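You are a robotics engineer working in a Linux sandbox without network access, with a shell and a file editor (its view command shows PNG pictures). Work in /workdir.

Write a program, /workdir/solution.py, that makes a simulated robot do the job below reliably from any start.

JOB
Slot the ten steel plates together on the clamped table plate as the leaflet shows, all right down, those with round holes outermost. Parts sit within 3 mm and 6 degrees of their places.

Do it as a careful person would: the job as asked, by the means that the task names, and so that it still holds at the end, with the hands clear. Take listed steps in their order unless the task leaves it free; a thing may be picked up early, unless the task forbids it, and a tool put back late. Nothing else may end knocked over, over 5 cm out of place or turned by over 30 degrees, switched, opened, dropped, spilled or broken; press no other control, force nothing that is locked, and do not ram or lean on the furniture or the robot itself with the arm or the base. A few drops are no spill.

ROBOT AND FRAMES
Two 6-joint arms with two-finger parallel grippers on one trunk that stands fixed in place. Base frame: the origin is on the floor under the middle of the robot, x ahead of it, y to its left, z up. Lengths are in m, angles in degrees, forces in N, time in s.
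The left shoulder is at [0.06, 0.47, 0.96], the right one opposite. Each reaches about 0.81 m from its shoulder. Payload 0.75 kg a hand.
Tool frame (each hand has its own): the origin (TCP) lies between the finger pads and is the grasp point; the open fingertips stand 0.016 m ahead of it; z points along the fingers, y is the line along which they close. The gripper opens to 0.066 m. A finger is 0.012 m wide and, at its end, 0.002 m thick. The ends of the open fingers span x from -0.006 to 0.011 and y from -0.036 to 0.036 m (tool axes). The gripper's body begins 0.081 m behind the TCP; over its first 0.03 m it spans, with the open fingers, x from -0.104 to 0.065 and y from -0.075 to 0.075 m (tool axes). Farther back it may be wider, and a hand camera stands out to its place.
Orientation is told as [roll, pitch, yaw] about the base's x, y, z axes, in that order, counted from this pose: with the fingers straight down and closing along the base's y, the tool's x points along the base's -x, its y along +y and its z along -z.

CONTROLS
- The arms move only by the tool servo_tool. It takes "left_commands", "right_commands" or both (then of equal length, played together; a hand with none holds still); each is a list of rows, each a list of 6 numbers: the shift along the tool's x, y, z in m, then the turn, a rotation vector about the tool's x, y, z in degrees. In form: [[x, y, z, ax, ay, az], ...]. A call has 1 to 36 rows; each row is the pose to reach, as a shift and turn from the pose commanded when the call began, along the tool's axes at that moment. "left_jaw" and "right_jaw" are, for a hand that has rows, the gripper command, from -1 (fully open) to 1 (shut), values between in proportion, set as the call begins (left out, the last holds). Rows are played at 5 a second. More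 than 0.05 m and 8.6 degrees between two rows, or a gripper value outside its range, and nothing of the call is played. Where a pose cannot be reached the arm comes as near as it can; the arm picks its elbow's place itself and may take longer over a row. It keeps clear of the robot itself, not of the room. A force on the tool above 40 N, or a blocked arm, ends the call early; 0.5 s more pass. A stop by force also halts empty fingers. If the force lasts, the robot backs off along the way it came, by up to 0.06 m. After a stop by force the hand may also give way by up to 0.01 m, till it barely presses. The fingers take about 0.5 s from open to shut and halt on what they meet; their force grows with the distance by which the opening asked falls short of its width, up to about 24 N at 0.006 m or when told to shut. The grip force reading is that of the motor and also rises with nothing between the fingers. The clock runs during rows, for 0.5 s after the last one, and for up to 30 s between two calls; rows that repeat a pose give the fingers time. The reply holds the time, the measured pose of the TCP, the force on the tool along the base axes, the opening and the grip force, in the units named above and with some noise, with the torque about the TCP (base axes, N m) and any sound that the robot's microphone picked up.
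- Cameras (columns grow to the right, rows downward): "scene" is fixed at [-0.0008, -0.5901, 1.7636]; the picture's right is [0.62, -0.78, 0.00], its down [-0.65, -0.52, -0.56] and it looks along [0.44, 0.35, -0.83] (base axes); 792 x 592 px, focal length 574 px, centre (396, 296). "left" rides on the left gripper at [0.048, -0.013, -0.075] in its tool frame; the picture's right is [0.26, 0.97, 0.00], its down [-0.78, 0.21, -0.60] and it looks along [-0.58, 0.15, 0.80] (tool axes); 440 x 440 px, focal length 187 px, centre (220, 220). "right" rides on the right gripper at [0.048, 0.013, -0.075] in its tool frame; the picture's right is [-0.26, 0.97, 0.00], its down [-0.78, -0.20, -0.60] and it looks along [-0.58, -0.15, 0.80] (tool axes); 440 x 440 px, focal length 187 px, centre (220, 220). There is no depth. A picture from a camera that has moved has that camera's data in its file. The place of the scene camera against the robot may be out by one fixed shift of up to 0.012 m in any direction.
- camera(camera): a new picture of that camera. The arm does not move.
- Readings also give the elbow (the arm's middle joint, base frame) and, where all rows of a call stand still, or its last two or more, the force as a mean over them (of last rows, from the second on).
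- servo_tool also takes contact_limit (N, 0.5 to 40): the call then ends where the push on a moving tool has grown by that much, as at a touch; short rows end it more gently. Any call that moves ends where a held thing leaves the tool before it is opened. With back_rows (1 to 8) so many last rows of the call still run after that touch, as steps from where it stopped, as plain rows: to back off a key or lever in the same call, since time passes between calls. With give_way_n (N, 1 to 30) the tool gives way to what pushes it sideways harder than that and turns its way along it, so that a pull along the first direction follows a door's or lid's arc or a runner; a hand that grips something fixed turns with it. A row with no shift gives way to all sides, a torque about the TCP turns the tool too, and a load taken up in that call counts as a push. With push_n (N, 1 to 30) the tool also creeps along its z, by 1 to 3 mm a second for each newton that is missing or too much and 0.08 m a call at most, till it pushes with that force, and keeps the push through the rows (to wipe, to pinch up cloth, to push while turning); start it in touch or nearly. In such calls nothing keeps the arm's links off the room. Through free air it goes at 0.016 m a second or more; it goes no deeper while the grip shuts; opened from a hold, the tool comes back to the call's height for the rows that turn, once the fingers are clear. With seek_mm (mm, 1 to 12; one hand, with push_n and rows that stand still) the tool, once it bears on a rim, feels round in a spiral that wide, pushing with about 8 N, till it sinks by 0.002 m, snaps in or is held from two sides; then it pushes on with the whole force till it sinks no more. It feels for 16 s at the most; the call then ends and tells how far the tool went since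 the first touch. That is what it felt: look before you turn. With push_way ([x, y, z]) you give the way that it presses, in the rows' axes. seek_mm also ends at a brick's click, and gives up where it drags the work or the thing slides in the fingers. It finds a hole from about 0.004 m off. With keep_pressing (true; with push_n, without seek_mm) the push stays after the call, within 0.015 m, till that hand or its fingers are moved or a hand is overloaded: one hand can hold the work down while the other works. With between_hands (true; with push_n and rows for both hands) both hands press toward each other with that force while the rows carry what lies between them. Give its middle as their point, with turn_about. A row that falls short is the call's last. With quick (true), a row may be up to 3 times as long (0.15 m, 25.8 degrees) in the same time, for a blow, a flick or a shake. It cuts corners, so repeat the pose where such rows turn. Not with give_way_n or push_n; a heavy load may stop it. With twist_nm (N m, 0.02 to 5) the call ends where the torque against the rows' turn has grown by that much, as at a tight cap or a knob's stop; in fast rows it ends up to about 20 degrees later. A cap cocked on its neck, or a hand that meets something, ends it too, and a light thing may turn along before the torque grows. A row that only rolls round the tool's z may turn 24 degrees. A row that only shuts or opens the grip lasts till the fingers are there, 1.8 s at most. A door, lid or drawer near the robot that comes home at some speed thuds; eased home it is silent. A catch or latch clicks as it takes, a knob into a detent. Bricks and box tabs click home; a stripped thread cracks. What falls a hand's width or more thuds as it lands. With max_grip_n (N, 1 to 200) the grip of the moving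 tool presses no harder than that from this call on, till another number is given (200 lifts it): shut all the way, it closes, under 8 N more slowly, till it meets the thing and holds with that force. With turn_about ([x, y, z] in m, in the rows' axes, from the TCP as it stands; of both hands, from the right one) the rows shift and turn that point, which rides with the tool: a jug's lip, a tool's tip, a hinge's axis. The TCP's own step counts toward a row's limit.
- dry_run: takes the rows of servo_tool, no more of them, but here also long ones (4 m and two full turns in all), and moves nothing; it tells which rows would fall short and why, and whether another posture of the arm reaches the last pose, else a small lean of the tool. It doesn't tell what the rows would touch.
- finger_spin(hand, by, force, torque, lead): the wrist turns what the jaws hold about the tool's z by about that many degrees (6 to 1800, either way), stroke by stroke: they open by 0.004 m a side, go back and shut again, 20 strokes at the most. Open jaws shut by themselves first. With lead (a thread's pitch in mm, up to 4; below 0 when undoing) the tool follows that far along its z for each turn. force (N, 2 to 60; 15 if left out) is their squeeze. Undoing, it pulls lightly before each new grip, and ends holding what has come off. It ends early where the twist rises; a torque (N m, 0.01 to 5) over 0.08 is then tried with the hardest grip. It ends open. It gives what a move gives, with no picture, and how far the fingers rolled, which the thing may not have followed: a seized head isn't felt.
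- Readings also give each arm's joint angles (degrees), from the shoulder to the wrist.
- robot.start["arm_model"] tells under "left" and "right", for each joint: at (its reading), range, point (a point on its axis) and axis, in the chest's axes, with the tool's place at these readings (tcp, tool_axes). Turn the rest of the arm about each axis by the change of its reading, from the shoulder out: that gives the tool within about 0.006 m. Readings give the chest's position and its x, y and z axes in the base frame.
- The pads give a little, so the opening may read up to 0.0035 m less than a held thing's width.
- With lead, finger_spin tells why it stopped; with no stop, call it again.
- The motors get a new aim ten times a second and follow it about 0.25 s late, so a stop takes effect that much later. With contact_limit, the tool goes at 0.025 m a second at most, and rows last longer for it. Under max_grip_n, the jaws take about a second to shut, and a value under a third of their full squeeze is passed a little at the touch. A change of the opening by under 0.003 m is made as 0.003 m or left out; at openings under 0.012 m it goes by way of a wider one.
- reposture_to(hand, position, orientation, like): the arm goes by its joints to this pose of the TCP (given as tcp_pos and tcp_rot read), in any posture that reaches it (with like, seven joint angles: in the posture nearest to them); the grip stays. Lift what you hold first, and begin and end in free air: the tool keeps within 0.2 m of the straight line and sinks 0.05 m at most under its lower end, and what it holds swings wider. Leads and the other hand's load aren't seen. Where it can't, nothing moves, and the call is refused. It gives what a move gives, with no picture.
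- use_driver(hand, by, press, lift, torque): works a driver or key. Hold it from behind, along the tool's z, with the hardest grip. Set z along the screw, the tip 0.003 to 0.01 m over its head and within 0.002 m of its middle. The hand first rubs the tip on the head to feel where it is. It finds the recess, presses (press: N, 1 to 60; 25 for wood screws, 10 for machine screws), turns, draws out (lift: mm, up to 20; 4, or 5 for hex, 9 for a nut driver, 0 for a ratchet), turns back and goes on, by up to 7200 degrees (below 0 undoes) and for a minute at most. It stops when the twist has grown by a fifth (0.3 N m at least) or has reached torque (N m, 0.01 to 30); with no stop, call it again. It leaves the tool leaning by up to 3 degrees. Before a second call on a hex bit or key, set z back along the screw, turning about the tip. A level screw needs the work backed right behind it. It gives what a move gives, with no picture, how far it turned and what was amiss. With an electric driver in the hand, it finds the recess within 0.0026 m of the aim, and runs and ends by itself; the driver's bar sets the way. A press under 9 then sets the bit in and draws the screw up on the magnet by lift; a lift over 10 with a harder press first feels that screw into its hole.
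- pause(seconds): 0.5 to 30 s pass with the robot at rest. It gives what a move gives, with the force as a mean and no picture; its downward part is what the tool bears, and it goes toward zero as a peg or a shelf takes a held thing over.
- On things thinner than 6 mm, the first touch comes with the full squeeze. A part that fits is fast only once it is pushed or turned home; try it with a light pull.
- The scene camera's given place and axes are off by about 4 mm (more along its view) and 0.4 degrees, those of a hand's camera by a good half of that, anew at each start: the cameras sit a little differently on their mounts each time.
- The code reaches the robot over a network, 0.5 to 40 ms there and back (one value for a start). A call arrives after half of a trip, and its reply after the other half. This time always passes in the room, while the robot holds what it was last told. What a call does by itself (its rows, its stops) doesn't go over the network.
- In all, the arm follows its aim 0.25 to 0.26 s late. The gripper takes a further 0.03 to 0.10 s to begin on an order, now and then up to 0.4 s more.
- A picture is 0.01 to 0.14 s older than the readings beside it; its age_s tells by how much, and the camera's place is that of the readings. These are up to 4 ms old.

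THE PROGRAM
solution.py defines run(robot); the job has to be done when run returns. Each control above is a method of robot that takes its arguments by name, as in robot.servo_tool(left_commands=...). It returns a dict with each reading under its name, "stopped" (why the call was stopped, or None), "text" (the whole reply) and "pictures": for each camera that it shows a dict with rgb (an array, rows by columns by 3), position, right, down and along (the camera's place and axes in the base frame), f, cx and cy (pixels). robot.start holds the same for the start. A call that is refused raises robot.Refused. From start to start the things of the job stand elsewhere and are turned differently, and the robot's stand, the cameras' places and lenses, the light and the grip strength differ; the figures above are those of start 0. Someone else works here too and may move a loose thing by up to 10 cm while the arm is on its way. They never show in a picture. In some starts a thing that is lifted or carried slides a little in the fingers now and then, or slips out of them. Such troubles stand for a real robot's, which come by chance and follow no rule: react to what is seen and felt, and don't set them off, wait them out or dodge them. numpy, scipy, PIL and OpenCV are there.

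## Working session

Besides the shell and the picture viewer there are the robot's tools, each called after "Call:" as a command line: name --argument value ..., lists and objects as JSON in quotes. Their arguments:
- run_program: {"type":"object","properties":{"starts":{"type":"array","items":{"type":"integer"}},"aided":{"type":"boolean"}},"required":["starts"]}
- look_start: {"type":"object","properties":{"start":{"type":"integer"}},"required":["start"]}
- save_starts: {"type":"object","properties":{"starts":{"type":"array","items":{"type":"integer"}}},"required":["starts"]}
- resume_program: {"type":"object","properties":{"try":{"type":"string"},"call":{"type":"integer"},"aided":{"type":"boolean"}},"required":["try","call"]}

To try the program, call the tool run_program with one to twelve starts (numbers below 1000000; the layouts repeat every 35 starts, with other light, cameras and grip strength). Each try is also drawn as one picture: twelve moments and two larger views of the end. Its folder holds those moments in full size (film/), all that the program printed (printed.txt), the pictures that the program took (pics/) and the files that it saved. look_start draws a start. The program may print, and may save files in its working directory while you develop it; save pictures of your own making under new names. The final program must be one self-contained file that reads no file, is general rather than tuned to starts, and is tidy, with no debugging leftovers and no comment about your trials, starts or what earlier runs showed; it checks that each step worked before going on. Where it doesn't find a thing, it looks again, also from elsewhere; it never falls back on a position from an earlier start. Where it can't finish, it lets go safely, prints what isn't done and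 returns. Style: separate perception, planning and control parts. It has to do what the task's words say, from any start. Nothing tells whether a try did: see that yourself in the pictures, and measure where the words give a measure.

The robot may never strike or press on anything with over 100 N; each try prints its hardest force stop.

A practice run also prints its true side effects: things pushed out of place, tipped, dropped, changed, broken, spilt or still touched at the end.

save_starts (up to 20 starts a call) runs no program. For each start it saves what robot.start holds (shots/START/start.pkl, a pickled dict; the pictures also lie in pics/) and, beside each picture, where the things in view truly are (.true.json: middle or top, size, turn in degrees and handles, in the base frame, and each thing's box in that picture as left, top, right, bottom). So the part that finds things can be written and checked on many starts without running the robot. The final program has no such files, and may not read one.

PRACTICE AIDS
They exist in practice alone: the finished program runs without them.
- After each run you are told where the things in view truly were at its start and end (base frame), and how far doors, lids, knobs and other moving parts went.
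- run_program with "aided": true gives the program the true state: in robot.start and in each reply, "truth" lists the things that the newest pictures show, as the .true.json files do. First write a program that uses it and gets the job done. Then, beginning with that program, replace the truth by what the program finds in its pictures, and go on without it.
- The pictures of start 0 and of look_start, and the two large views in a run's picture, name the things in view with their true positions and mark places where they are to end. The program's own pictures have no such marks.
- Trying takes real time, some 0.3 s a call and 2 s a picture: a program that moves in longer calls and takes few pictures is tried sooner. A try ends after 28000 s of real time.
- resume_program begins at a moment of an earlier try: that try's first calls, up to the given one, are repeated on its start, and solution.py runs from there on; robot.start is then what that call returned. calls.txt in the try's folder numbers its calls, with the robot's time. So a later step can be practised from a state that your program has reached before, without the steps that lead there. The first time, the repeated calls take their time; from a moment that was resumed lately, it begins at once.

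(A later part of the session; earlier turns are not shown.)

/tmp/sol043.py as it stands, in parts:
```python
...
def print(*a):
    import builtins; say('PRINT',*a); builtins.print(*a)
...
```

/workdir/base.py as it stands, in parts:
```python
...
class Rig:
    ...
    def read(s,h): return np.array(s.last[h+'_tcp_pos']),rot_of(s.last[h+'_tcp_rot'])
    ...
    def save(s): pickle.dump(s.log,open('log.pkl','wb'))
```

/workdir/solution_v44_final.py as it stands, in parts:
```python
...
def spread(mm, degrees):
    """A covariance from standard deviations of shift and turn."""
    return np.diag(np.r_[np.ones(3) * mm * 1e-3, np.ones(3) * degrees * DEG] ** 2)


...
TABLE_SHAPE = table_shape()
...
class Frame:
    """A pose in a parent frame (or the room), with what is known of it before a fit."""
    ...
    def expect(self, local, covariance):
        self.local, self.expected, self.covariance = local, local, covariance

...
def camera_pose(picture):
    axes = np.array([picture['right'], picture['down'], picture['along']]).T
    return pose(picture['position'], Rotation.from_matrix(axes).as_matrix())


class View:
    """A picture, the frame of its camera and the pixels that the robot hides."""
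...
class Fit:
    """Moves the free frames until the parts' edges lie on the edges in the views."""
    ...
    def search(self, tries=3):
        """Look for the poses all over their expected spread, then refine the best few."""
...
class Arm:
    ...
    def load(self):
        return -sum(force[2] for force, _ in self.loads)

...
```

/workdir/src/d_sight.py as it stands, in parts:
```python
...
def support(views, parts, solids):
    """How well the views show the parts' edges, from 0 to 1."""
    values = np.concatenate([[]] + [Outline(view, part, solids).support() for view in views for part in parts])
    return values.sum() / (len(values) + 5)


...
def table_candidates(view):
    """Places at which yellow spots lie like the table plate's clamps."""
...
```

View /workdir/runs/083_start246/film.png

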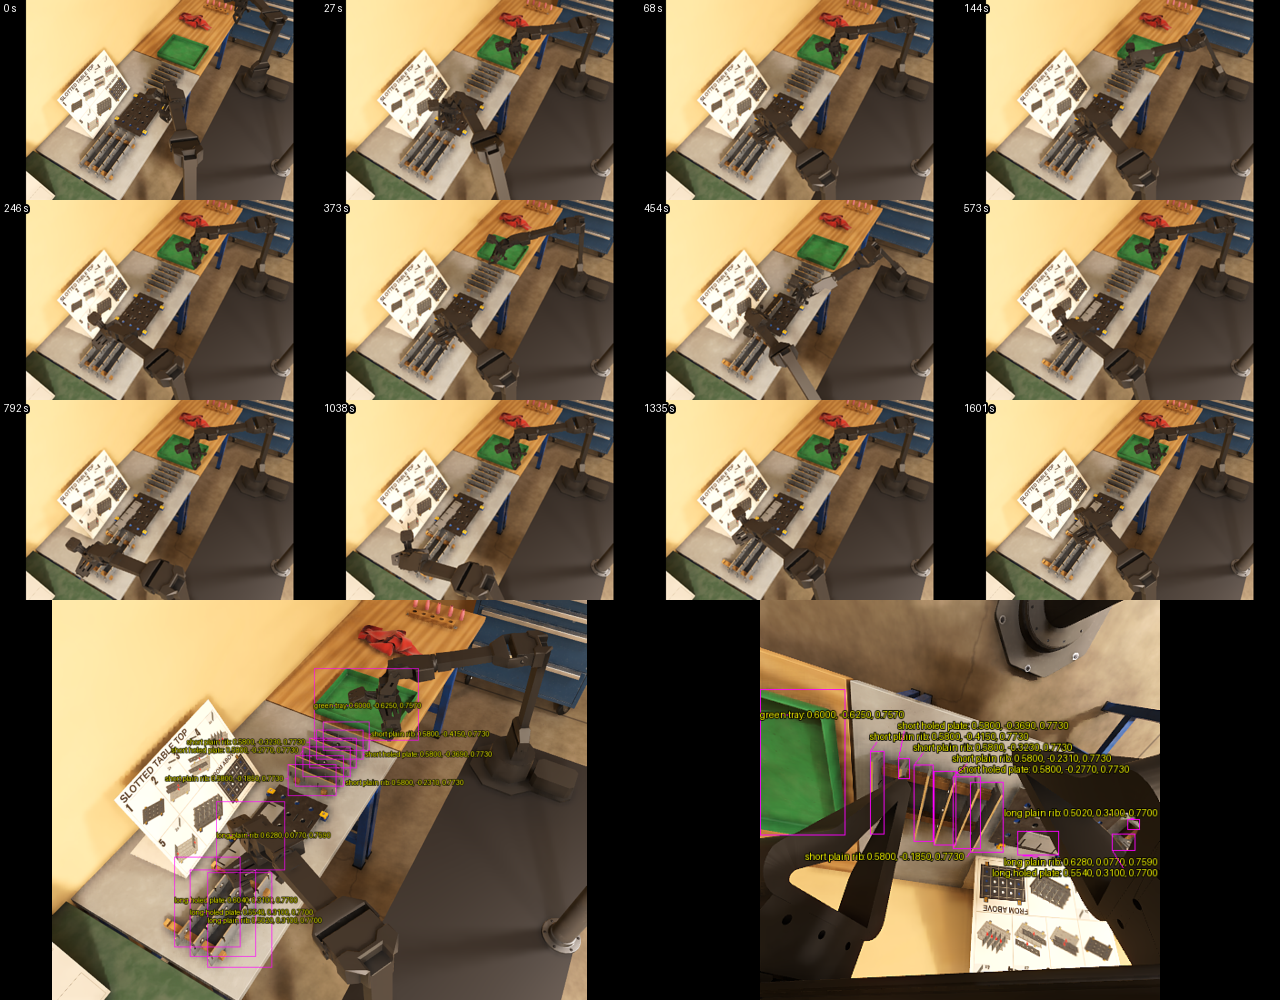

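```bash
cd /workdir; grep -n "got away" -B32 -A4 src/f_job.py; grep -n "def lifting_grip" -A75 src/f_job.py; awk '{print $1,$2,$4}' runs/083_start246/calls.txt | sed -n 20,130p | tr '\n' ';'; ls runs/083_start246/pics | grep png | tr '\n' ' '
```

```text
80-            seen = self.sight.look(eyes, plate, about(centre, spread(mm, degrees)))
81-            results.append((seen - 0.03 * len(results), plate.local))
82-            if seen > CLEARLY_SEEN:
83-                break
84-        seen, plate.local = max(results, key=lambda result: result[0])
85-        if seen < least:
86-            plate.local = before
87-            raise Trouble('the plate is not seen in the %s hand' % self.arm.hand)
88-
89-    def see_held(self):
90-        """Measure how the plate lies in the fingers; it may have slid."""
91-        self.plate.local = self.pinched(self.plate.local)
92-        spreads = [((2, 1.2, 2), (0.7, 1.5, 0.6)), ((8, 1.2, 6), (0.7, 10, 0.6)), ((5, 2, 5), (6, 5, 2))]
93-        self.see_within(spreads, apply(self.grip, PAD), self.eyes, FAINTLY_SEEN)
94-
95-    def slide_since(self, before):
96-        """How far the plate has slid down in the fingers from this place in them, as their own camera shows it."""
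97-        plate, pad = self.plate, apply(inverse(before), PAD)
98-        guesses = [before @ pose(pad) @ turn('y', -np.sign(pad[0]) * droop) @ pose(-pad) @ shift(z=-slide)
99-                   for slide, droop in ((0, 0), (0.012, 6), (0.012, 28))]
100-        self.sight.glance(self.arm, plate, about(pad, spread((2, 0.2, 3), (0.4, 3, 0.4))), guesses)
101-        slide, plate.local = apply(self.grip, PAD)[2] - pad[2], before
102-        return slide
103-
104-    def see_standing(self, plate, mm, degrees, guesses=None):
105-        return self.sight.look(self.eyes, plate, spread(mm, degrees), guesses)
106-
107-    def see_leaning(self, plate, upright):
108-        """Find a long plate that stands in this place or leans from it."""
109-        foot = shift(0, THICK / 2, -TAB_DEPTH)
110-        guesses = [upright @ foot @ turn('x', -tilt) @ inverse(foot) for tilt in (0, 7, 14, -8)]
111-        if self.see_standing(plate, (1.5, 1.5, 2.5), (2.5, 1.5, 1), guesses) < SEEN:
112:            raise Trouble('a long plate got away from the fingers')
113-
114-    # ---- moving a held plate ----------------------------------------------------------
115-    def loads(self, support=0.0):
116-        """The plate's weight, less what it rests on bears."""
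315:    def lifting_grip(self, plate, offset):
316-        return self.grip_on_edges(plate, offset, (-1, 12))
317-
318-    def offering_grip(self, plate, place):
319-        """The grip, if any, at a fallen plate's middle for holding it up in this place."""
320-        if plate.world[2, 1] * side_to(self.arm, place) < 0:
321-            plate.local = plate.local @ turn('z', 180)
322-        return self.lifting_grip(plate, -0.009 * way_to(self.helper.arm, place) * (plate.length == LONG))
323-
324-    def haul_plan(self, plate):
325-        """The grip and the route for dragging a plate that lies on the table plate, if there are both."""
326-        arm, sight, table = self.arm, self.sight, self.sight.table.world
327-        near = sight.over_table(plate.upright, plate.length / 3)
328-        places = near and haul_route(arm, table, plate, sight.besides(plate))
329-        grips = (self.grip_on_edges(plate, end, (12, 19, 26)) for end in near_ends(arm, table, plate))
330-        return places and next(((grip, places) for grip in grips if grip is not None), None)
331-
332-    def haul(self, plate, grip, places):
333-        """Take a fallen plate by its near end, raise that end and drag the plate through these places."""
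334-        end = np.sign(grip[0, 3]) * plate.length / 2
335-        self.take(plate, grip)
336-        starts = [heeled(between(self.origin, places[0], share), end, 8) for share in (0, 0.2, 0.4, 0.6)]
337-        start = [place for place in starts if self.arm.reaches(place @ self.grip, STRETCHED)][:1]
338-        try:
339-            raised = [heeled(place, end, 8) for place in places]
340-            self.bring(*start, *raised, speed=0.04, support=plate.shape.weight / 2)
341-            self.bring(heeled(places[-1], end, 3 * (plate.length == LONG)), speed=0.03, support=plate.shape.weight)
342-        finally:
343-            self.let_go()
344-            self.withdraw(plate)
345-
346-    def lay_flat(self, plate, grip):
347-        """The fingertips barely catch a propped-up plate, so it is only lifted off its prop and laid beside that."""
348-        places = [unpropped(plate, share, height) for share, height in ((0.2, 0.01), (0.6, 0.001))]
349-        guesses = [between(unpropped(plate, 1, 0), plate.world, share) for share in (0, 0.5, 1)]
350-        self.take(plate, grip)
351-        with suppress(Trouble):
352-            self.bring(shift(z=0.01) @ self.origin, speed=0.03, touching=True)
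353-            self.bring(*places, speed=0.04, touching=True)
354-        self.let_go()
355-        self.withdraw(plate)
356-        if self.see_standing(plate, (4, 3, 5), (4, 2, 1.5), guesses) < SEEN:
357-            raise Trouble('a fallen plate is not where it was laid')
358-
359-    def pick_up(self, plate, grip):
360-        """Take a fallen plate by its edges, draw it in until the shoulder can lift it, and raise it."""
361-        self.take(plate, grip)
362-        self.carry(self.origin)
363-        for place in [drawn_in(self.arm, self.place, degrees) for degrees in range(0, 41, 10)]:
364-            if not self.arm.can_raise(self.loads(-0.5)):
365-                self.bring(place, resting=[SHOULDER], touching=True)
366-        self.bring(aloft(self.arm, self.origin), speed=0.12)
367-
368-    def turn_over(self, place):
369-        """Raise a plate that is held by its edges, wheel it round to lie as in this place, and bring it over that."""
370-        self.bring(aloft(self.arm, self.place), speed=0.12)
371-        self.arm.wheel(aloft(self.arm, place) @ self.grip)
372-        self.bring(in_reach(self.arm, shift(z=0.07) @ place, self.grip), speed=0.12)
373-
374-    def offer(self, place):
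375-        """Hold the plate up near this place, and upright as the other hand's camera shows it."""
376-        plate, eyes = self.plate, [self.helper.arm]
377-        self.helper.rest()
378-        swung = [plate.local @ turn('z', degrees) for degrees in (0, -18, 18, -36, 36, -54, 54)]
379-        self.sight.glance(self.arm, plate, about(MIDDLE, spread((2, 3, 1), (4, 2, 6))), swung)
380-        in_fingers = plate.local
381-        self.turn_over(place)
382-        self.bring(place)
383-        self.helper.watch(place)
384-        try:
385-            for spreads in ([(10, 4), (20, 5)], [(3, 1.5), (8, 3)]):
386-                self.see_within(spreads, MIDDLE, eyes, SEEN)
387-                self.bring(turned_like(self.arm, self.place, place), speed=0.04, resting=[SHOULDER])
388-            self.sight.look(eyes, plate, about(MIDDLE, spread(1.5, 0.7)))
389-            self.helper.rest()
390-        except Trouble:
20 69.4 reposture_to;21 69.4 camera;22 82.5 reposture_to;23 82.5 camera;24 99.4 reposture_to;25 99.4 camera;26 116.3 reposture_to;27 117.6 reposture_to;28 117.6 camera;29 121.1 reposture_to;30 121.1 camera;31 143.6 reposture_to;32 143.6 camera;33 166.3 reposture_to;34 168.0 reposture_to;35 168.0 camera;36 190.9 reposture_to;37 190.9 camera;38 217.7 reposture_to;39 217.7 camera;40 246.2 reposture_to;41 246.2 camera;42 277.8 reposture_to;43 279.3 reposture_to;44 279.3 camera;45 310.6 reposture_to;46 310.6 camera;47 341.8 reposture_to;48 341.8 camera;49 372.9 reposture_to;50 372.9 camera;51 404.5 reposture_to;52 407.1 reposture_to;53 408.8 servo_tool;54 408.8 camera;55 411.6 servo_tool;56 411.6 camera;57 414.2 servo_tool;58 415.9 servo_tool;59 415.9 camera;60 418.4 servo_tool;61 418.4 camera;62 421.0 servo_tool;63 421.0 camera;64 423.6 servo_tool;65 425.8 servo_tool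;66 427.4 reposture_to;67 427.4 camera;68 427.5 camera;69 431.4 servo_tool;70 431.4 camera;71 431.5 camera;72 434.8 servo_tool;73 435.7 servo_tool;74 436.7 servo_tool;75 437.6 servo_tool;76 438.5 servo_tool;77 439.4 servo_tool;78 440.4 servo_tool;79 441.3 servo_tool;80 442.2 servo_tool;81 444.1 servo_tool;82 444.1 camera;83 444.2 camera;84 447.2 servo_tool;85 449.6 servo_tool;86 449.6 camera;87 449.6 camera;88 453.6 servo_tool;89 458.2 servo_tool;90 458.2 camera;91 458.2 camera;92 462.1 servo_tool;93 463.7 reposture_to;94 467.2 servo_tool;95 469.2 reposture_to;96 471.0 servo_tool;97 472.3 reposture_to;98 473.6 reposture_to;99 473.6 camera;100 473.6 camera;101 477.6 reposture_to;102 478.9 reposture_to;103 480.4 reposture_to;104 480.4 camera;105 487.1 reposture_to;106 487.1 camera;107 494.4 reposture_to;108 494.4 camera;109 502.2 reposture_to;110 503.8 reposture_to;111 503.8 camera;112 514.4 reposture_to;113 514.4 camera;114 527.9 reposture_to;115 527.9 camera;116 541.7 reposture_to;117 573.1 reposture_to;118 573.1 camera;119 591.6 reposture_to;120 591.6 camera;121 614.5 reposture_to;122 614.5 camera;123 638.5 reposture_to;124 639.8 reposture_to;125 639.8 camera;126 664.6 reposture_to;127 664.6 camera;128 669.1 reposture_to;129 669.1 camera;130 697.7 reposture_to;000_left.png 000_right.png 000_scene.png 003_scene.png 008_left.png 011_left.png 014_left.png 018_right.png 021_right.png 024_right.png 028_left.png 031_left.png 034_left.png 038_right.png 040_right.png 043_right.png 047_left.png 050_left.png 053_left.png 056_left.png 060_right.png 063_right.png 066_right.png 069_right.png 074_left.png 076_left.png 079_left.png 081_left.png 083_left.png 088_left.png 089_right.png 091_left.png 092_right.png 103_left.png 104_right.png 107_left.png 108_right.png 112_left.png 113_right.png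 121_left.png 122_right.png 127_left.png 129_left.png 131_left.png 135_right.png 137_right.png 139_right.png 144_left.png 146_left.png 149_left.png 152_right.png 155_right.png 157_right.png 161_left.png 163_left.png 166_left.png 168_left.png 172_right.png 174_right.png 177_right.png 179_right.png 184_left.png 185_right.png 186_left.png 187_right.png 192_left.png 193_right.png 197_left.png 200_left.png 202_left.png 205_right.png 207_right.png 209_right.png 214_left.png 215_right.png 216_left.png 217_right.png 222_left.png 223_right.png 227_left.png 229_left.png 231_left.png 234_right.png 236_right.png 239_right.png 243_left.png 244_right.png 245_left.png 246_right.png 251_left.png 252_right.png 256_left.png 259_left.png 261_left.png 264_right.png 266_right.png 268_right.png 272_left.png 274_left.png 276_left.png 279_right.png 282_right.png 284_right.png 289_left.png 290_right.png 291_left.png 292_right.png 297_left.png 298_right.png 302_left.png 304_left.png 306_left.png 309_right.png 311_right.png 313_right.png 318_left.png 319_right.png 320_left.png 321_right.png 
```

```bash
cd /workdir && grep -n "def find_table" -A22 src/d_sight.py; grep -n "^class Survey" -A125 src/d_sight.py; awk '{print $1,$2,$4}' runs/081_start237/calls.txt | sed -n 15,60p | tr '\n' ';'; cat > t52.py <<'E'
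import json
from PIL import Image
exec(open('off.py').read())
for r in ('083_start246','081_start237','083_start247'):
    f='runs/%s/pics/003_scene'%r; p=json.load(open(f+'.json')); p['rgb']=np.array(Image.open(f+'.png').convert('RGB'))
    v=View(p,Frame(camera_pose(p)))
    for place in table_candidates(v):
        t=Frame(place,shape=TABLE_SHAPE); t.expect(place,spread((15,15,25),(.3,.3,2.5))); Fit([v],[t],[t],[t]).search()
        print(r,place[:3,3],(t.local[:3,3]*1000).round(),'%.1f'%np.degrees(np.arctan2(t.local[1,0],t.local[0,0])),'%.2f'%support([v],[t],[t]),flush=True)
E
timeout 40 python3 t52.py
```

```text
230:    def find_table(self, view, tilt=0.3):
231-        """Look for the table plate in a view whose camera may be tilted by so many degrees."""
232-        found = [(0, None)]
233-        for place in table_candidates(view):
234-            table = Frame(place, shape=TABLE_SHAPE)
235-            table.expect(place, spread((15, 15, 25), (tilt, tilt, 2.5)))
236-            Fit([view], [table], [table], [table]).search()
237-            found.append((support([view], [table], [table]), table))
238-        seen, table = max(found, key=lambda entry: entry[0])
239-        if seen > 0.45:
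240-            yaw = (np.arctan2(table.local[1, 0], table.local[0, 0]) / DEG + 90) % 180 - 90
241-            self.table = Frame(pose(table.local[:3, 3]) @ turn('z', yaw), shape=TABLE_SHAPE)
242-        return self.table
243-
244-    def register(self, view, hand, parts):
245-        """Find a hand's true pose from the parts at rest in its picture. A pose far off needs better evidence."""
246-        expected, covariance = hand.expected, hand.covariance
247-        Fit([view], parts, [hand], self.parts).search()
248-        near, seen = hand.local, support([view], parts, self.parts)
249-        if seen < CLEARLY_SEEN:
250-            hand.expect(expected, covariance * 6)
251-            Fit([view], parts, [hand], self.parts).search()
252-            if support([view], parts, self.parts) > max(seen + 0.06, CLEARLY_SEEN - 0.04):
325:class Survey:
326-    """Finds the loose plates anew, from several pictures of the hands' cameras.
327-
328-    The places where plates were last seen are tried as well, and so are those where an upset one may have got to.
329-    """
330-    COUNTS = {LONG: len(LONG_SEATS), SHORT: len(SHORT_SEATS)}
331-
332-    def __init__(self, sight, upset):
333-        self.sight, self.upset = sight, upset
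334-        self.hints = [plate for plate in sight.loose + upset if plate.likely]
335-        self.views, self.guesses = [], []
336-        sight.plates = list(sight.slotted)
337-
338-    def add_view(self, arm):
339-        sight = self.sight
340-        if not sight.look([arm]):
341-            return
342-        view, hand = sight.views[0], Frame(sight.hands[arm].local)
343-        hand.expected, hand.covariance = sight.hands[arm].expected, sight.hands[arm].covariance
344-        view.frame = Frame(sight.cameras[arm].local, hand)
345-        self.views.append(view)
346-        levels = [plate.world[2, 3] for plate in sight.loose
347-                  if plate.likely and not plate.fallen and not sight.over_table(plate.world)]
348-        candidates = plate_candidates(view, np.median(levels or sight.table.world[2, 3] - TAB_DEPTH))
349-        for plate in candidates + [Plate(hint.world, hint.length) for hint in self.hints]:
350-            if not any(map(plate.overlaps, sight.slotted)) and not any(map(plate.matches, sight.loose)):
351-                plate.expect(plate.local, spread((7, 3, 3), (0.7, 0.3, 1.0)))
352-                Fit([view], [plate], [plate], self.solids(plate)).search()
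353-                self.guesses.append(plate)
354-        view.maps.clear()
355-        self.update()
356-
357-    def add_askew(self, upset):
358-        """Try whether an upset plate has dropped back where it stood, but leans or rides on something."""
359-        self.seek(Plate(upset.world, upset.length, upset.holed), spread(4, (3, 2, 2)))
360-        self.update()
361-
362-    def add_fallen(self):
363-        """Try whether an upset plate has toppled: onto what it stood on, onto the others' tops or off to the bench."""
364-        bench = THICK / 2 - TABLE_OVER_BENCH
365-        landings = [(TAB_DEPTH, 0, 0, 90), (HEIGHT, 0, 0, 90), (TAB_DEPTH, 0.015, 0, 112)]
366-        landings += [(bench, slide, 0, 90) for slide in (0.02, 0.04, -0.1)]
367-        landings += [(TAB_DEPTH, 0.025, skew, 90) for skew in (-18, -9, 9, 18)]
368-        places = best_distinct([(0, upset) for upset in self.upset], Plate.matches, len(self.upset))
369-        for upset, (level, slide, skew, tilt), way in product(places, landings, (-1, 1)):
370-            place = upset.upright @ turn('z', skew) @ shift(y=-way * slide)
371-            place[2, 3] = self.sight.table.world[2, 3] + level
372-            plate = Plate(place @ turn('x', way * tilt), upset.length, upset.holed)
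373-            self.seek(plate, spread((10, 6, 18), (5, 4, 1.5)))
374-        self.update()
375-
376-    def seek(self, plate, covariance):
377-        """Add a guess, once it is fitted to the three pictures that show most of it."""
378-        plate.expect(plate.local, about(MIDDLE, covariance))
379-        views = sorted(self.views, key=lambda view: len(Outline(view, plate, self.solids(plate))))[-3:]
380-        Fit(views, [plate], [plate], self.solids(plate)).search()
381-        self.guesses.append(plate)
382-        for view in set(self.views) - set(views):
383-            view.maps.clear()
384-
385-    def update(self):
386-        sight = self.sight
387-        for _ in range(2):
388-            self.choose()
389-            Fit(self.views, sight.parts, [view.frame.parent for view in self.views] + sight.loose, sight.parts).refine()
390-
391-    def hinted(self, plate):
392-        """Whether a plate is in one of the hinted places, and turned about the same way."""
393-        return any(plate.overlaps(hint) and abs(plate.world[:3, 0] @ hint.world[:3, 0]) > 0.85 for hint in self.hints)
394-
395-    def solids(self, plate):
396-        return [plate] + [other for other in self.sight.plates if not plate.overlaps(other)]
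397-
398-    def refit(self, plate):
399-        """Fit a guess to all pictures; it may be off by a slot, or stand askew. Returns its evidence and support."""
400-        def score(place):
401-            plate.local = place
402-            return evidence(self.views, plate, self.solids(plate))
403-
404-        def seen(place):
405-            plate.local = place
406-            return support(self.views, [plate], self.solids(plate))
407-
408-        def fitted(place, degrees):
409-            plate.expect(place, about((0, 0, HEIGHT), spread(5, degrees)))
410-            Fit(self.views, [plate], [plate], self.solids(plate)).refine((3, 2, 1.5))
411-            return plate.local
412-
413-        def in_step(place):
414-            return max((place @ shift(count * PITCH) for count in (0, -1, 1)), key=score)
415-
416-        guess = plate.local
417-        if plate.fallen:
418-            return score(fitted(in_step(guess), 2)), seen(plate.local)
419-        yaw = np.arctan2(guess[1, 0], guess[0, 0]) / DEG
420-        upright = pose(apply(guess, (0, 0, HEIGHT))) @ turn('z', yaw) @ shift(z=-HEIGHT)
421-        best = fitted(in_step(upright), (0.7, 0.2, 1))
422-        if any(map(plate.overlaps, self.upset)) and (0.25 < seen(best) < 0.55 or seen(guess) > CLEARLY_SEEN):
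423-            leans = [best @ shift(z=HEIGHT) @ turn('x', lean) @ shift(z=-HEIGHT) for lean in (-9, -5, 5, 9)]
424-            askew = fitted(max([guess] + leans, key=score), (3, 2, 2))
425-            if seen(askew) > max(seen(best) + 0.08, SEEN + 0.04):
426-                best = askew
427-        return score(best), seen(best)
428-
429-    def choose(self):
430-        """Keep as many guesses as there are plates: those that all pictures bear out best, stray ones last."""
431-        fits = {plate: self.refit(plate) for plate in self.guesses}
432-        fits = {plate: fit for plate, fit in fits.items() if not self.sight.rules_out(plate)}
433-        self.guesses = [plate for plate, (value, _) in fits.items() if value > 0]
434-        by_chance = np.clip(0.35 - 0.005 * len(self.views), 0.28, 0.33)
435-        ranked = [(value * (2 * seen) ** 3 if plate.fallen else value, plate) for plate, (value, seen) in fits.items()
436-                  if value > (90 if plate.fallen else 10) and seen > by_chance + 0.1 * plate.fallen]
437-        found = best_distinct(ranked, Plate.overlaps, len(ranked))
438-        for plate in found:
439-            expected = sum(map(plate.abreast, found)) > 1 or self.hinted(plate)
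440-            plate.likely = fits[plate][1] > by_chance + 0.2 if plate.fallen else expected
441-        strays = [plate for plate in found if not plate.likely and fits[plate][1] > SEEN]
442-        chosen = self.sight.slotted + [plate for plate in found if plate.likely] + strays
443-        self.sight.plates = [plate for length, count in self.COUNTS.items()
444-                             for plate in [plate for plate in chosen if plate.length == length][:count]]
445-
446-    def holes(self, plate):
447-        """How well the pictures show round holes in a plate. It counts as well if they were seen there before."""
448-        plate.set_holed(True)
449-        seen = []
450-        for view in self.views:
15 50.7 reposture_to;16 52.4 reposture_to;17 52.4 camera;18 55.7 reposture_to;19 55.8 camera;20 67.2 reposture_to;21 67.2 camera;22 70.2 reposture_to;23 71.9 reposture_to;24 71.9 camera;25 87.4 reposture_to;26 87.5 camera;27 107.2 reposture_to;28 107.2 camera;29 131.4 reposture_to;30 132.9 reposture_to;31 132.9 camera;32 158.8 reposture_to;33 158.8 camera;34 192.1 reposture_to;35 192.1 camera;36 224.2 reposture_to;37 226.1 reposture_to;38 226.1 camera;39 257.4 reposture_to;40 257.4 camera;41 288.6 reposture_to;42 288.7 camera;43 319.8 reposture_to;44 319.8 camera;45 351.7 reposture_to;46 353.3 reposture_to;47 353.4 camera;48 356.4 reposture_to;49 356.4 camera;50 387.6 reposture_to;51 387.6 camera;52 418.7 reposture_to;53 418.7 camera;54 450.4 reposture_to;55 453.2 reposture_to;56 454.9 servo_tool;57 455.0 camera;58 457.9 servo_tool;59 457.9 camera;60 460.9 servo_tool;083_start246 [ 0.6  -0.02  0.72] [595.   2. 753.] -0.5 0.63
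083_start246 [ 0.61 -0.02  0.72] [595.   1. 752.] 179.5 0.63
083_start246 [0.57 0.03 0.8 ] [591.   7. 761.] -0.3 0.62
083_start246 [0.59 0.01 0.76] [537. -38. 767.] 89.6 0.34
083_start246 [0.57 0.03 0.8 ] [591.   6. 761.] 179.5 0.63
083_start246 [ 0.64 -0.07  0.64] [602.  -9. 736.] -0.6 0.56
Traceback (most recent call last):
  File "/workdir/t52.py", line 5, in <module>
    f='runs/%s/pics/003_scene'%r; p=json.load(open(f+'.json')); p['rgb']=np.array(Image.open(f+'.png').convert('RGB'))
                                              ~~~~^^^^^^^^^^^
FileNotFoundError: [Errno 2] No such file or directory: 'runs/081_start237/pics/003_scene.json'
```

```bash
cd /workdir && cat dbg.py dbg_run.py; cat inj10.py; sed -n 226,323p src/d_sight.py; sed -n 446,480p src/d_sight.py; grep -n "LOOKS" src/*.py; grep -n "def survey_poses" -A16 src/e_plan.py; grep -n "SEEN *=\|SEEN,.*=" src/*.py
```

```text
def draw_fit(view, parts, solids, scale=2, lift=0.7):
    im=cv2.resize((255*(view.rgb/255.)**lift).astype(np.uint8),None,fx=scale,fy=scale,interpolation=cv2.INTER_CUBIC)
    cs,_=cv2.findContours(cv2.resize(view.hidden,None,fx=scale,fy=scale,interpolation=0),cv2.RETR_LIST,cv2.CHAIN_APPROX_SIMPLE)
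    cv2.drawContours(im,cs,-1,(0,150,255),1)
    for p in parts:
        o=Outline(view,p,solids)
        if not len(o): continue
        px=o.drawn()[1]; s=o.support()
        for (u,v),w in zip((px+0.5)*scale,s):
            u=int(u);v=int(v); im[v:v+1+(scale>2),u:u+1+(scale>2)]=(0,255,0) if w>0.35 else (255,0,0)
    return im

import pickle,time
np.set_printoptions(suppress=True,linewidth=200,precision=2)
LOG=open('log.txt','w')
def say(*a):
    import builtins; builtins.print(*a,file=LOG,flush=True)
def print(*a):
    import builtins; say('PRINT',*a); builtins.print(*a)
def fmt(d): return np.round(d*np.r_[[1000]*3,[1/DEG]*3],1)
def wdiff(a,b): return np.r_[b[:3,3]-a[:3,3],Rotation.from_matrix(b[:3,:3]@a[:3,:3].T).as_rotvec()]
COUNT=[0]; SEAT=[]; DATA=[]; REC=[]
_look=Sight.look
def look(s,arms,plate=None,*a,**kw):
    t0=time.time(); r=_look(s,arms,plate,*a,**kw); n=COUNT[0]; COUNT[0]+=1
    txt='#%d c%d '%(n,len(REC[0].calls))+('DROPPED VIEW ' if len(s.views)<len(arms) else '')
    for v in s.views:
        h=v.frame.parent; a=[a for a in arms if s.hands[a] is h][0]
        txt+=' %s surprise %s sup %.2f'%(a.hand[0],fmt(wdiff(h.expected,h.local)),support([v],[p for p in s.parts if p is not plate],s.parts))
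        cv2.imwrite('f%03d_%s.jpg'%(n,a.hand),draw_fit(v,s.parts,s.parts)[...,::-1],[1,92])
    if plate and s.views:
        txt+='\n      plate moved %s sup %s'%(fmt(difference(plate.expected,plate.local)),np.array([support([v],[plate],s.parts) for v in s.views]))
        if SEAT: txt+=' off %s'%fmt(difference(SEAT[0],plate.world))+(' tabs %s'%(tab_edges(plate.world,SEAT[0])[:,1:]*1000).round(1).tolist() if plate.length==LONG else '')
        try:
            W=pose((0.58,0.005,0.754))@inverse(s.table.world)@plate.world; c=apply(W,(0,0,0.022 if plate.length==LONG else 0.025))
            t=min([t for t in TRUTH if 'centre' in t and ('long' if plate.length==LONG else 'short') in t['name']],key=lambda t:np.linalg.norm(c-t['centre']))
            txt+=' ERR %s yaw %.1f tilt %.1f/%s'%(((c-t['centre'])*1000).round(1),(np.arctan2(W[1,0],W[0,0])/DEG-t['yaw']+90)%180-90,np.arccos(W[2,2])/DEG,t['tilt'])
        except Exception: pass
    say(txt); return r
Sight.look=look
_move=Arm.move
def move(a,*T,**kw):
    _move(a,*T,**kw); say('   go',a.hand[0],fmt(wdiff(T[-1],a.tool)),'q',np.degrees(a.angles).round(0),'F',a.reply[a.hand+'_wrist_force'],'w',a.width)
Arm.move=move
_track=Arm.track
def track(a,path,loads,braced,**kw):
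    q0=a.angles; way=_track(a,path,loads,braced,**kw); q=a.angles
    DATA.append(dict(hand=a.hand,q0=q0,q=q,goal=path[-1],cmd=a.kinematics.solve(a.command,q)[0],way=way,loads=loads,path=path,braced=braced,bias=a.lag_bias.copy(),F=a.reply[a.hand+'_wrist_force']))
    return way
Arm.track=track
def traced(cls,name):
    f=getattr(cls,name)
    def g(*a,**k):
        if name in('place_long','place_short'): SEAT[:]=[a[2]]; say('=== plate',a[1].world[:3,3],'to',a[2][:3,3],'call',len(REC[0].calls))
        else: say('>',name,'c%d'%len(REC[0].calls))
        if name in('park','slot_in'): SEAT[:]=[a[1]]
        return f(*a,**k)
    setattr(cls,name,g)
for n in 'reach_for close_on carry let_go withdraw set_down drag_in shift_grip slide_home creep stand_up slot_in park pass_level align push_down put_back retreat haul pick_up turn_over offer take_over lay_back'.split(): traced(Hand,n)
for n in 'place_long place_short straighten find_plates check take_stock'.split(): traced(Job,n)
_complete=Survey.complete
def complete(v):
    r=_complete(v); say('SURVEY',r,'table',fmt(difference(pose((0.58,0.005,0.754)),v.sight.table.world)))
    for p in v.sight.loose:
        h=p.holed; W=pose((0.58,0.005,0.754))@inverse(v.sight.table.world)@p.world
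        say('   ',p.length,h,'' if p.likely else 'STRAY',(W[:3,3]*1000).round(1),'yaw %.1f holes %.2f'%(np.arctan2(W[1,0],W[0,0])/DEG,v.holes(p)),np.array([support([w],[p],v.sight.parts) for w in v.views])); p.set_holed(h)
    return r
Survey.complete=complete
_examine=Sight.examine
def examine(s,p):
    _examine(s,p); d=difference(p.seat,p.local)
    if np.abs(d).max()>1e-6: say('   FAULT',p.seat[:3,3],fmt(d))
Sight.examine=examine
_nudge=Arm.nudge
def nudge(a,T):
    _nudge(a,T); say('     nudge',fmt(wdiff(T,a.tool)),'F',a.reply[a.hand+'_wrist_force'])
Arm.nudge=nudge
TRUTH=[]
class Recorder:
    def __init__(s,robot): s.robot=robot; s.start=robot.start; s.Refused=robot.Refused; s.calls=[]
    def __getattr__(s,name):
        f=getattr(s.robot,name)
        def g(**kw):
            r=f(**kw); keep={k:v for k,v in r.items() if k not in('pictures','text','truth')}
            if name=='camera': keep['pictures']={k:dict(p,rgb=cv2.imencode('.png',np.ascontiguousarray(p['rgb']))[1]) for k,p in r['pictures'].items()}
            s.calls.append((name,kw,keep))
            if r.get('truth'): TRUTH[:]=r['truth'] if isinstance(r['truth'],list) else r['truth'].get('things',[])
            if r.get('stopped'): say('   STOPPED call',len(s.calls),r['text'][:400])
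            return r
        return g
_run=run
def run(robot):
    robot=Recorder(robot); REC.append(robot); t0=time.time()
    try: _run(robot)
    except Exception as e:
        import traceback; say(traceback.format_exc()); print(repr(e))
    say('real time %.0f'%(time.time()-t0))
    pickle.dump(GL,open('glances.pkl','wb'))
    for k in range(0,len(robot.calls),200): pickle.dump((robot.start,robot.calls[k:k+200]),open('replay%d.pkl'%(k//200),'wb'))
    pickle.dump(DATA,open('data.pkl','wb'))
_glance=Sight.glance
def glance(s,arm,plate,*a):
    b=plate.local; _glance(s,arm,plate,*a); n=COUNT[0]; COUNT[0]+=1; pad=pose(apply(inverse(b),PAD))
    say('#%d c%d GLANCE %s sup %.2f'%(n,len(REC[0].calls),fmt(difference(b@pad,plate.local@pad)),support(s.views,[plate],s.parts)))
    cv2.imwrite('f%03d_%s.jpg'%(n,arm.hand),draw_fit(s.views[0],[plate],s.parts)[...,::-1],[1,92])
    GL.append(dict(call=len(REC[0].calls),hand=arm.hand,before=b,after=plate.local,length=plate.length,holed=plate.holed,camera=s.cameras[arm].local,n=len(a),picture=REC[0].calls[-1][2]['pictures'][arm.hand],width=arm.width))
Sight.glance=glance; GL=[]
def do(j):
    s=j.sight; j.rest()
    for h in j.hands:
        for tool in search_poses(h.arm):
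            h.arm.swing(tool); s.update_hands(); s.table=None; v=s.hand_view(h.arm); t=s.find_table(v,3)
            print(h.arm.hand,tool[:3,3],t and fmt(difference(pose((0.58,0.005,0.754)),t.world)))
        h.rest()
Job.do=do
    def scene_view(self):
        picture = self.robot.camera(camera='scene')['pictures']['scene']
        return View(picture, Frame(camera_pose(picture)))

    def find_table(self, view, tilt=0.3):
        """Look for the table plate in a view whose camera may be tilted by so many degrees."""
        found = [(0, None)]
        for place in table_candidates(view):
            table = Frame(place, shape=TABLE_SHAPE)
            table.expect(place, spread((15, 15, 25), (tilt, tilt, 2.5)))
            Fit([view], [table], [table], [table]).search()
            found.append((support([view], [table], [table]), table))
        seen, table = max(found, key=lambda entry: entry[0])
        if seen > 0.45:
            yaw = (np.arctan2(table.local[1, 0], table.local[0, 0]) / DEG + 90) % 180 - 90
            self.table = Frame(pose(table.local[:3, 3]) @ turn('z', yaw), shape=TABLE_SHAPE)
        return self.table

    def register(self, view, hand, parts):
        """Find a hand's true pose from the parts at rest in its picture. A pose far off needs better evidence."""
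        expected, covariance = hand.expected, hand.covariance
        Fit([view], parts, [hand], self.parts).search()
        near, seen = hand.local, support([view], parts, self.parts)
        if seen < CLEARLY_SEEN:
            hand.expect(expected, covariance * 6)
            Fit([view], parts, [hand], self.parts).search()
            if support([view], parts, self.parts) > max(seen + 0.06, CLEARLY_SEEN - 0.04):
                return True
            hand.expect(expected, covariance)
        hand.local = near if seen > FAINTLY_SEEN else expected
        return seen > FAINTLY_SEEN

    def locate(self, plate, covariance, guesses=None):
        """Fit a plate to the last pictures, starting from each guess. A later guess has to do clearly better."""
        found = []
        for guess in guesses or [plate.local]:
            plate.expect(guess, covariance)
            Fit(self.views, [plate], [plate], self.parts).search()
            found.append((evidence(self.views, plate, self.parts) - 2 * bool(found), guess, plate.local))
        _, plate.expected, plate.local = max(found, key=lambda entry: entry[0])

    def glance(self, arm, plate, covariance, guesses=None):
        """Find a held plate from its own hand's camera alone."""
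        self.update_hands()
        self.views = [self.hand_view(arm)]
        self.locate(plate, covariance, guesses)

    def look(self, arms, plate=None, covariance=None, guesses=None, steady=False):
        """Place these hands' cameras against the parts at rest, and find one plate. Returns how well it shows."""
        self.update_hands()
        resting = [part for part in self.parts if steady or part is not plate]
        views = {arm: self.hand_view(arm) for arm in arms}
        arms = [arm for arm in arms if self.register(views[arm], self.hands[arm], resting)]
        self.views, free = [views[arm] for arm in arms], [self.hands[arm] for arm in arms]
        if not arms:
            return 0
        for other in self.unbraced:
            if other is not plate and support(self.views, [other], self.parts) < SEEN:
                self.examine(other)
        if plate:
            self.locate(plate, covariance, guesses)
        fit = Fit(self.views, self.parts, free + [plate] * bool(plate), self.parts)
        fit.refine((2, 1.5, 1.5))
        for k, arm in enumerate(arms):
            doubt = max(CLEARLY_SEEN - support([self.views[k]], self.parts, self.parts), 0) * 10
            own = fit.covariance[6 * k:6 * k + 6, 6 * k:6 * k + 6]
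            arm.error.add(arm.reading, arm.load, free[k].local, own + spread(2 * doubt, 0.7 * doubt))
        return min(support([view], [plate] if plate else resting, self.parts) for view in self.views)

    def examine(self, plate):
        """Find in the last pictures whether a slotted plate sits well, leans (long) or stands proud (short)."""
        def score(state):
            plate.local = plate.seat @ state
            return evidence(self.views, plate, self.parts)

        if plate.length == LONG:
            faults = [turn('x', way * lean) for way in (-1, 1) for lean in np.arange(6.5, 13, 1.5)]
        else:
            faults = [shift(z=height) @ turn('y', slant) for height in np.arange(0.002, 0.0201, 0.002)
                      for slant in np.array([-1, -0.5, 0, 0.5, 1]) * height / 0.075 / DEG]
            faults = [fault for fault in faults if apply(fault, [(-0.085, 0, 0), (0.085, 0, 0)])[:, 2].max() > 0.003]
        states, top = [np.eye(4)] + faults, (0, 0, HEIGHT)
        so_far = min(states, key=lambda state: np.linalg.norm(apply(plate.seat @ state, top) - apply(plate.world, top)))
        best = max(states, key=score)
        score(best if score(best) > score(so_far) + 3 else so_far)

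    def hanging_place(self, station):
        """Where along the long plates the last pictures speak most for a short one that hangs as at this station."""
        plates = [Plate(station @ shift(y=y), SHORT) for y in np.arange(-LONG / 2, LONG / 2, 0.002)]
        return max(plates, key=lambda plate: evidence(self.views, plate, self.slotted + [plate])).world

    def finds_in(self, plate, seat):
        """Whether the last pictures show a plate in this seat."""
        plate.local = plate.seat = seat
        self.examine(plate)
        usual = support(self.views, [self.table] + self.slotted, self.parts)
        return support(self.views, [plate], self.parts) > max(0.8 * usual, SEEN)

    def holes(self, plate):
        """How well the pictures show round holes in a plate. It counts as well if they were seen there before."""
        plate.set_holed(True)
        seen = []
        for view in self.views:
            eye = apply(inverse(plate.world), view.frame.world[:3, 3])
            if abs(eye[1]) > 0.3 * np.linalg.norm(eye):
                outline = Outline(view, plate, self.sight.parts, 1.5)
                seen += list(outline.support()[plate.shape.loop[outline.index] > 0])
        return sum(seen) / (len(seen) + 10) + 0.12 * any(hint.holed and hint.matches(plate) for hint in self.hints)

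    def complete(self):
        """Whether all plates are found in two pictures each, and the holed ones clearly told from the rest."""
        sight, clear = self.sight, True
        for length, count in self.COUNTS.items():
            plates = [plate for plate in sight.plates if plate.length == length]
            holes = [self.holes(plate) if plate in sight.loose else float(plate.holed) for plate in plates]
            plain, holed = sorted([0] * 3 + holes)[-3:-1]
            for plate, seen in zip(plates, holes):
                plate.set_holed(seen >= max(holed, 0.22))
            clear &= len(plates) == count and holed > max(1.4 * plain, 0.22)
        sightings = [sum(support([view], [plate], sight.parts) > SEEN for view in self.views) for plate in sight.loose]
        return clear and min(sightings, default=2) >= 2 and all(plate.likely for plate in sight.loose)
src/e_plan.py:277:FIRST_LOOKS = [(0, 0.09, 0, 20), (0, 0.24, 0, 38), (0, 0.33, 55, 35), (0, 0.27, -40, 32)]
src/e_plan.py:278:FURTHER_LOOKS = [[(0, 0.28, 25, 25), (0, 0.36, 75, 40), (-0.03, 0.3, -55, 30)],
src/g_main.py:43:        for looks in [FIRST_LOOKS] + FURTHER_LOOKS:
282:def survey_poses(arm, table, looks):
283-    tools = [watching(table[:3, 3] + (ahead, arm.side * aside, 0.03), -arm.side * heading, pitch, 0.19)
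284-             for ahead, aside, heading, pitch in looks]
285-    return [tool for tool in tools if arm.at_ease(tool)]
286-
287-
288-def overlook_pose(arm, table):
289-    """A pose from which the hand's camera sees the grid from the arm's own side."""
290-    return watching(table[:3, 3] + (0, arm.side * 0.06, 0.03), -arm.side * 50, 28, 0.17)
src/d_sight.py:6:FAINTLY_SEEN, SEEN, CLEARLY_SEEN = 0.30, 0.36, 0.48
```

```bash
cd /workdir && cat > m53.py <<'E'
from PIL import Image
import glob
rows=[]
for r in ('083_start246','081_start237','083_start247'):
    fs=[f for f in sorted(glob.glob('runs/%s/pics/*.png'%r)) if 'scene' not in f and '/000_' not in f][:6]
    rows.append(fs)
im=Image.new('RGB',(6*330,3*330))
for j,fs in enumerate(rows):
    for i,f in enumerate(fs): im.paste(Image.open(f).resize((330,330)),(i*330,j*330))
im.save('m53.png')
E
python3 m53.py; grep -n "class Arm" -A110 src/c_arm.py | head -150; grep -n "class .*Calib\|class Bias\|^class " src/*.py
```

```text
125:class Arm:
126-    """Loads are lists of (force on the tool in room axes, where it acts in tool axes)."""
127-    STIFFNESS = np.array([60.0, 188.0, 270.0, 55.0, 60.0, 20.0])
128-    FRICTION = np.array([0.13, 0.10, 0.12, 0.08, 0.17, 0.15]) * DEG
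129-    RUBBING = np.array([1.0, 1.0, 0.8, 0.6, 0.65, 1.0])
130-    LEARNING = np.array([0.35, 0.35, 0.1, 0.2, 0.1, 0.2])
131-    SHOULDER_MARGIN, MOST_LAG = 2.5 * DEG, 3.78 * DEG
132-
133-    def __init__(self, robot, hand):
134-        start = robot.start
135-        self.robot, self.hand, self.reply = robot, hand, start
136-        self.side = 1 if hand == 'left' else -1
137-        chest = pose(start['chest position'], np.array(start['chest axes']).T)
138-        self.kinematics = Kinematics(start['arm_model'][hand], chest)
139-        self.error = ReadingError()
140-        self.command, self.gripping = self.reading, False
141-        self.loads = []
142-        self.lag_bias = np.zeros((2, 6))
143-
144-    @property
145-    def reading(self):
146-        return tool_pose(self.reply, self.hand)
147-
148-    @property
149-    def width(self):
150-        return self.reply[self.hand + '_width']
151-
152-    @property
153-    def angles(self):
154-        return self.kinematics.solve(self.reading, np.radians(self.reply[self.hand + '_joint angles'])[JOINTS])[0]
155-
156-    @property
157-    def load(self):
158-        return -sum(force[2] for force, _ in self.loads)
159-
160-    def believed(self):
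161-        """The tool's true pose as far as it is known, and the covariance of that in tool axes."""
162-        error, covariance = self.error.at(self.reading, self.load)
163-        tool = self.error.applied(self.reading, error)
164-        axes = np.kron(np.eye(2), tool[:3, :3])
165-        return tool, axes.T @ covariance @ axes
166-
167-    @property
168-    def tool(self):
169-        return self.believed()[0]
170-
171-    def reading_for(self, tool):
172-        return self.error.applied(tool, -self.error.at(tool, self.load)[0])
173-
174-    def bends(self, tool):
175-        return self.kinematics.bends(self.reading_for(tool)) + self.kinematics.zeros
176-
177-    def reaches(self, tool, bend=BENT):
178-        """Whether the arm reaches a pose with its elbow bent by at least so many degrees."""
179-        shoulder, elbow = self.bends(tool)
180-        return shoulder <= self.kinematics.limits[1, 1] - self.SHOULDER_MARGIN and elbow >= bend * DEG
181-
182-    def wrist_room(self, tool, roll=180):
183-        """Degrees to spare before the wrist nears its limits or its stretched-out posture, or the forearm this roll."""
184-        wrist, limits = self.kinematics.posture(self.reading_for(tool))[3:] / DEG, self.kinematics.limits[3:] / DEG
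185-        room = np.minimum(wrist - limits[:, 0], limits[:, 1] - wrist) - (8, 8, 3)
186-        return min(*room, wrist[1] - 13, roll - abs(wrist[0]))
187-
188-    def at_ease(self, tool, bend=BENT):
189-        return self.reaches(tool, bend) and self.wrist_room(tool) > 0
190-
191-    def lags(self, angles, loads):
192-        """How far each joint stays from its command while it turns forward (row 0) and backward (row 1)."""
193-        tool, jacobian, points = self.kinematics.forward(angles)
194-        wrist = -np.cross(jacobian[3:].T, points[4] - points)[:, 2]
195-        own = (wrist * (0, 6.1, 3.0, 0, 0, 0) - jacobian[2] * (0, 3.5, 2.6, 1.6, 1.1, 0)) / self.STIFFNESS
196-        wrench = sum((np.r_[force, np.cross(tool[:3, :3] @ point, force)] for force, point in loads), np.zeros(6))
197-        sag = own + wrench @ jacobian / self.STIFFNESS
198-        friction = self.RUBBING * (self.FRICTION + 0.36 * np.abs(own) + 0.31 * np.abs(sag))
199-        return np.array([sag - friction, sag + friction]) + self.lag_bias
200-
201-    def call(self, control, command, **arguments):
202-        try:
203-            self.reply = control(**arguments)
204-        except self.robot.Refused as refusal:
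205-            raise Trouble('a move of the %s arm was refused: %s' % (self.hand, refusal))
206-        self.command = command
207-        if self.reply['stopped']:
208-            self.command = self.kinematics.forward(self.angles - self.lags(self.angles, self.loads).mean(0))[0]
209-            raise Trouble('the %s arm was stopped: %s' % (self.hand, self.reply['stopped']))
210-
211-    def send(self, commands, jaw=None, gripping=False, **options):
212-        """Play commanded poses; steps too long for one row are split."""
213-        poses = [self.command]
214-        for command in commands:
215-            start = poses[-1]
216-            step = difference(start, command)
217-            count = int(np.ceil(max(np.linalg.norm(step[:3]) / 0.045, np.linalg.norm(step[3:]) / (7.5 * DEG), 1)))
218-            poses += [between(start, command, (k + 1) / count) for k in range(count)]
219-        if jaw is not None:
220-            self.gripping, options[self.hand + '_jaw'] = gripping, float(np.clip(1 - 2 * jaw / OPEN, -1, 1))
221-        for first in range(1, len(poses), 36):
222-            self.play(poses[first:first + 36], **options)
223-
224-    def play(self, poses, **options):
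225-        """One call. A plate that comes loose from the open fingers ends it early, but is no reason to stop."""
226-        rows = [(difference(self.command, p) / np.array([1, 1, 1, DEG, DEG, DEG])).tolist() for p in poses]
227-        try:
228-            self.call(self.robot.servo_tool, poses[-1], **{self.hand + '_commands': rows}, **options)
229-        except Trouble as trouble:
230-            loosened = re.search(r'row (\d+).*left the tool', str(trouble))
231-            if self.gripping or not loosened:
232-                raise
233-            self.send(poses[int(loosened[1]) - 1:])
234-
235-    def track(self, path, loads, resting, **options):
src/a_head.py:105:class Shape:
src/b_track.py:5:class Frame:
src/b_track.py:28:class View:
src/b_track.py:112:class Outline:
src/b_track.py:171:class Fit:
src/c_arm.py:12:class Trouble(Exception):
src/c_arm.py:16:class DeadEnd(Trouble):
src/c_arm.py:25:class Kinematics:
src/c_arm.py:81:class ReadingError:
src/c_arm.py:125:class Arm:
src/d_sight.py:9:class Plate(Frame):
src/d_sight.py:154:class Sight:
src/d_sight.py:325:class Survey:
src/f_job.py:6:class Hand:
src/g_main.py:6:class Job:
```

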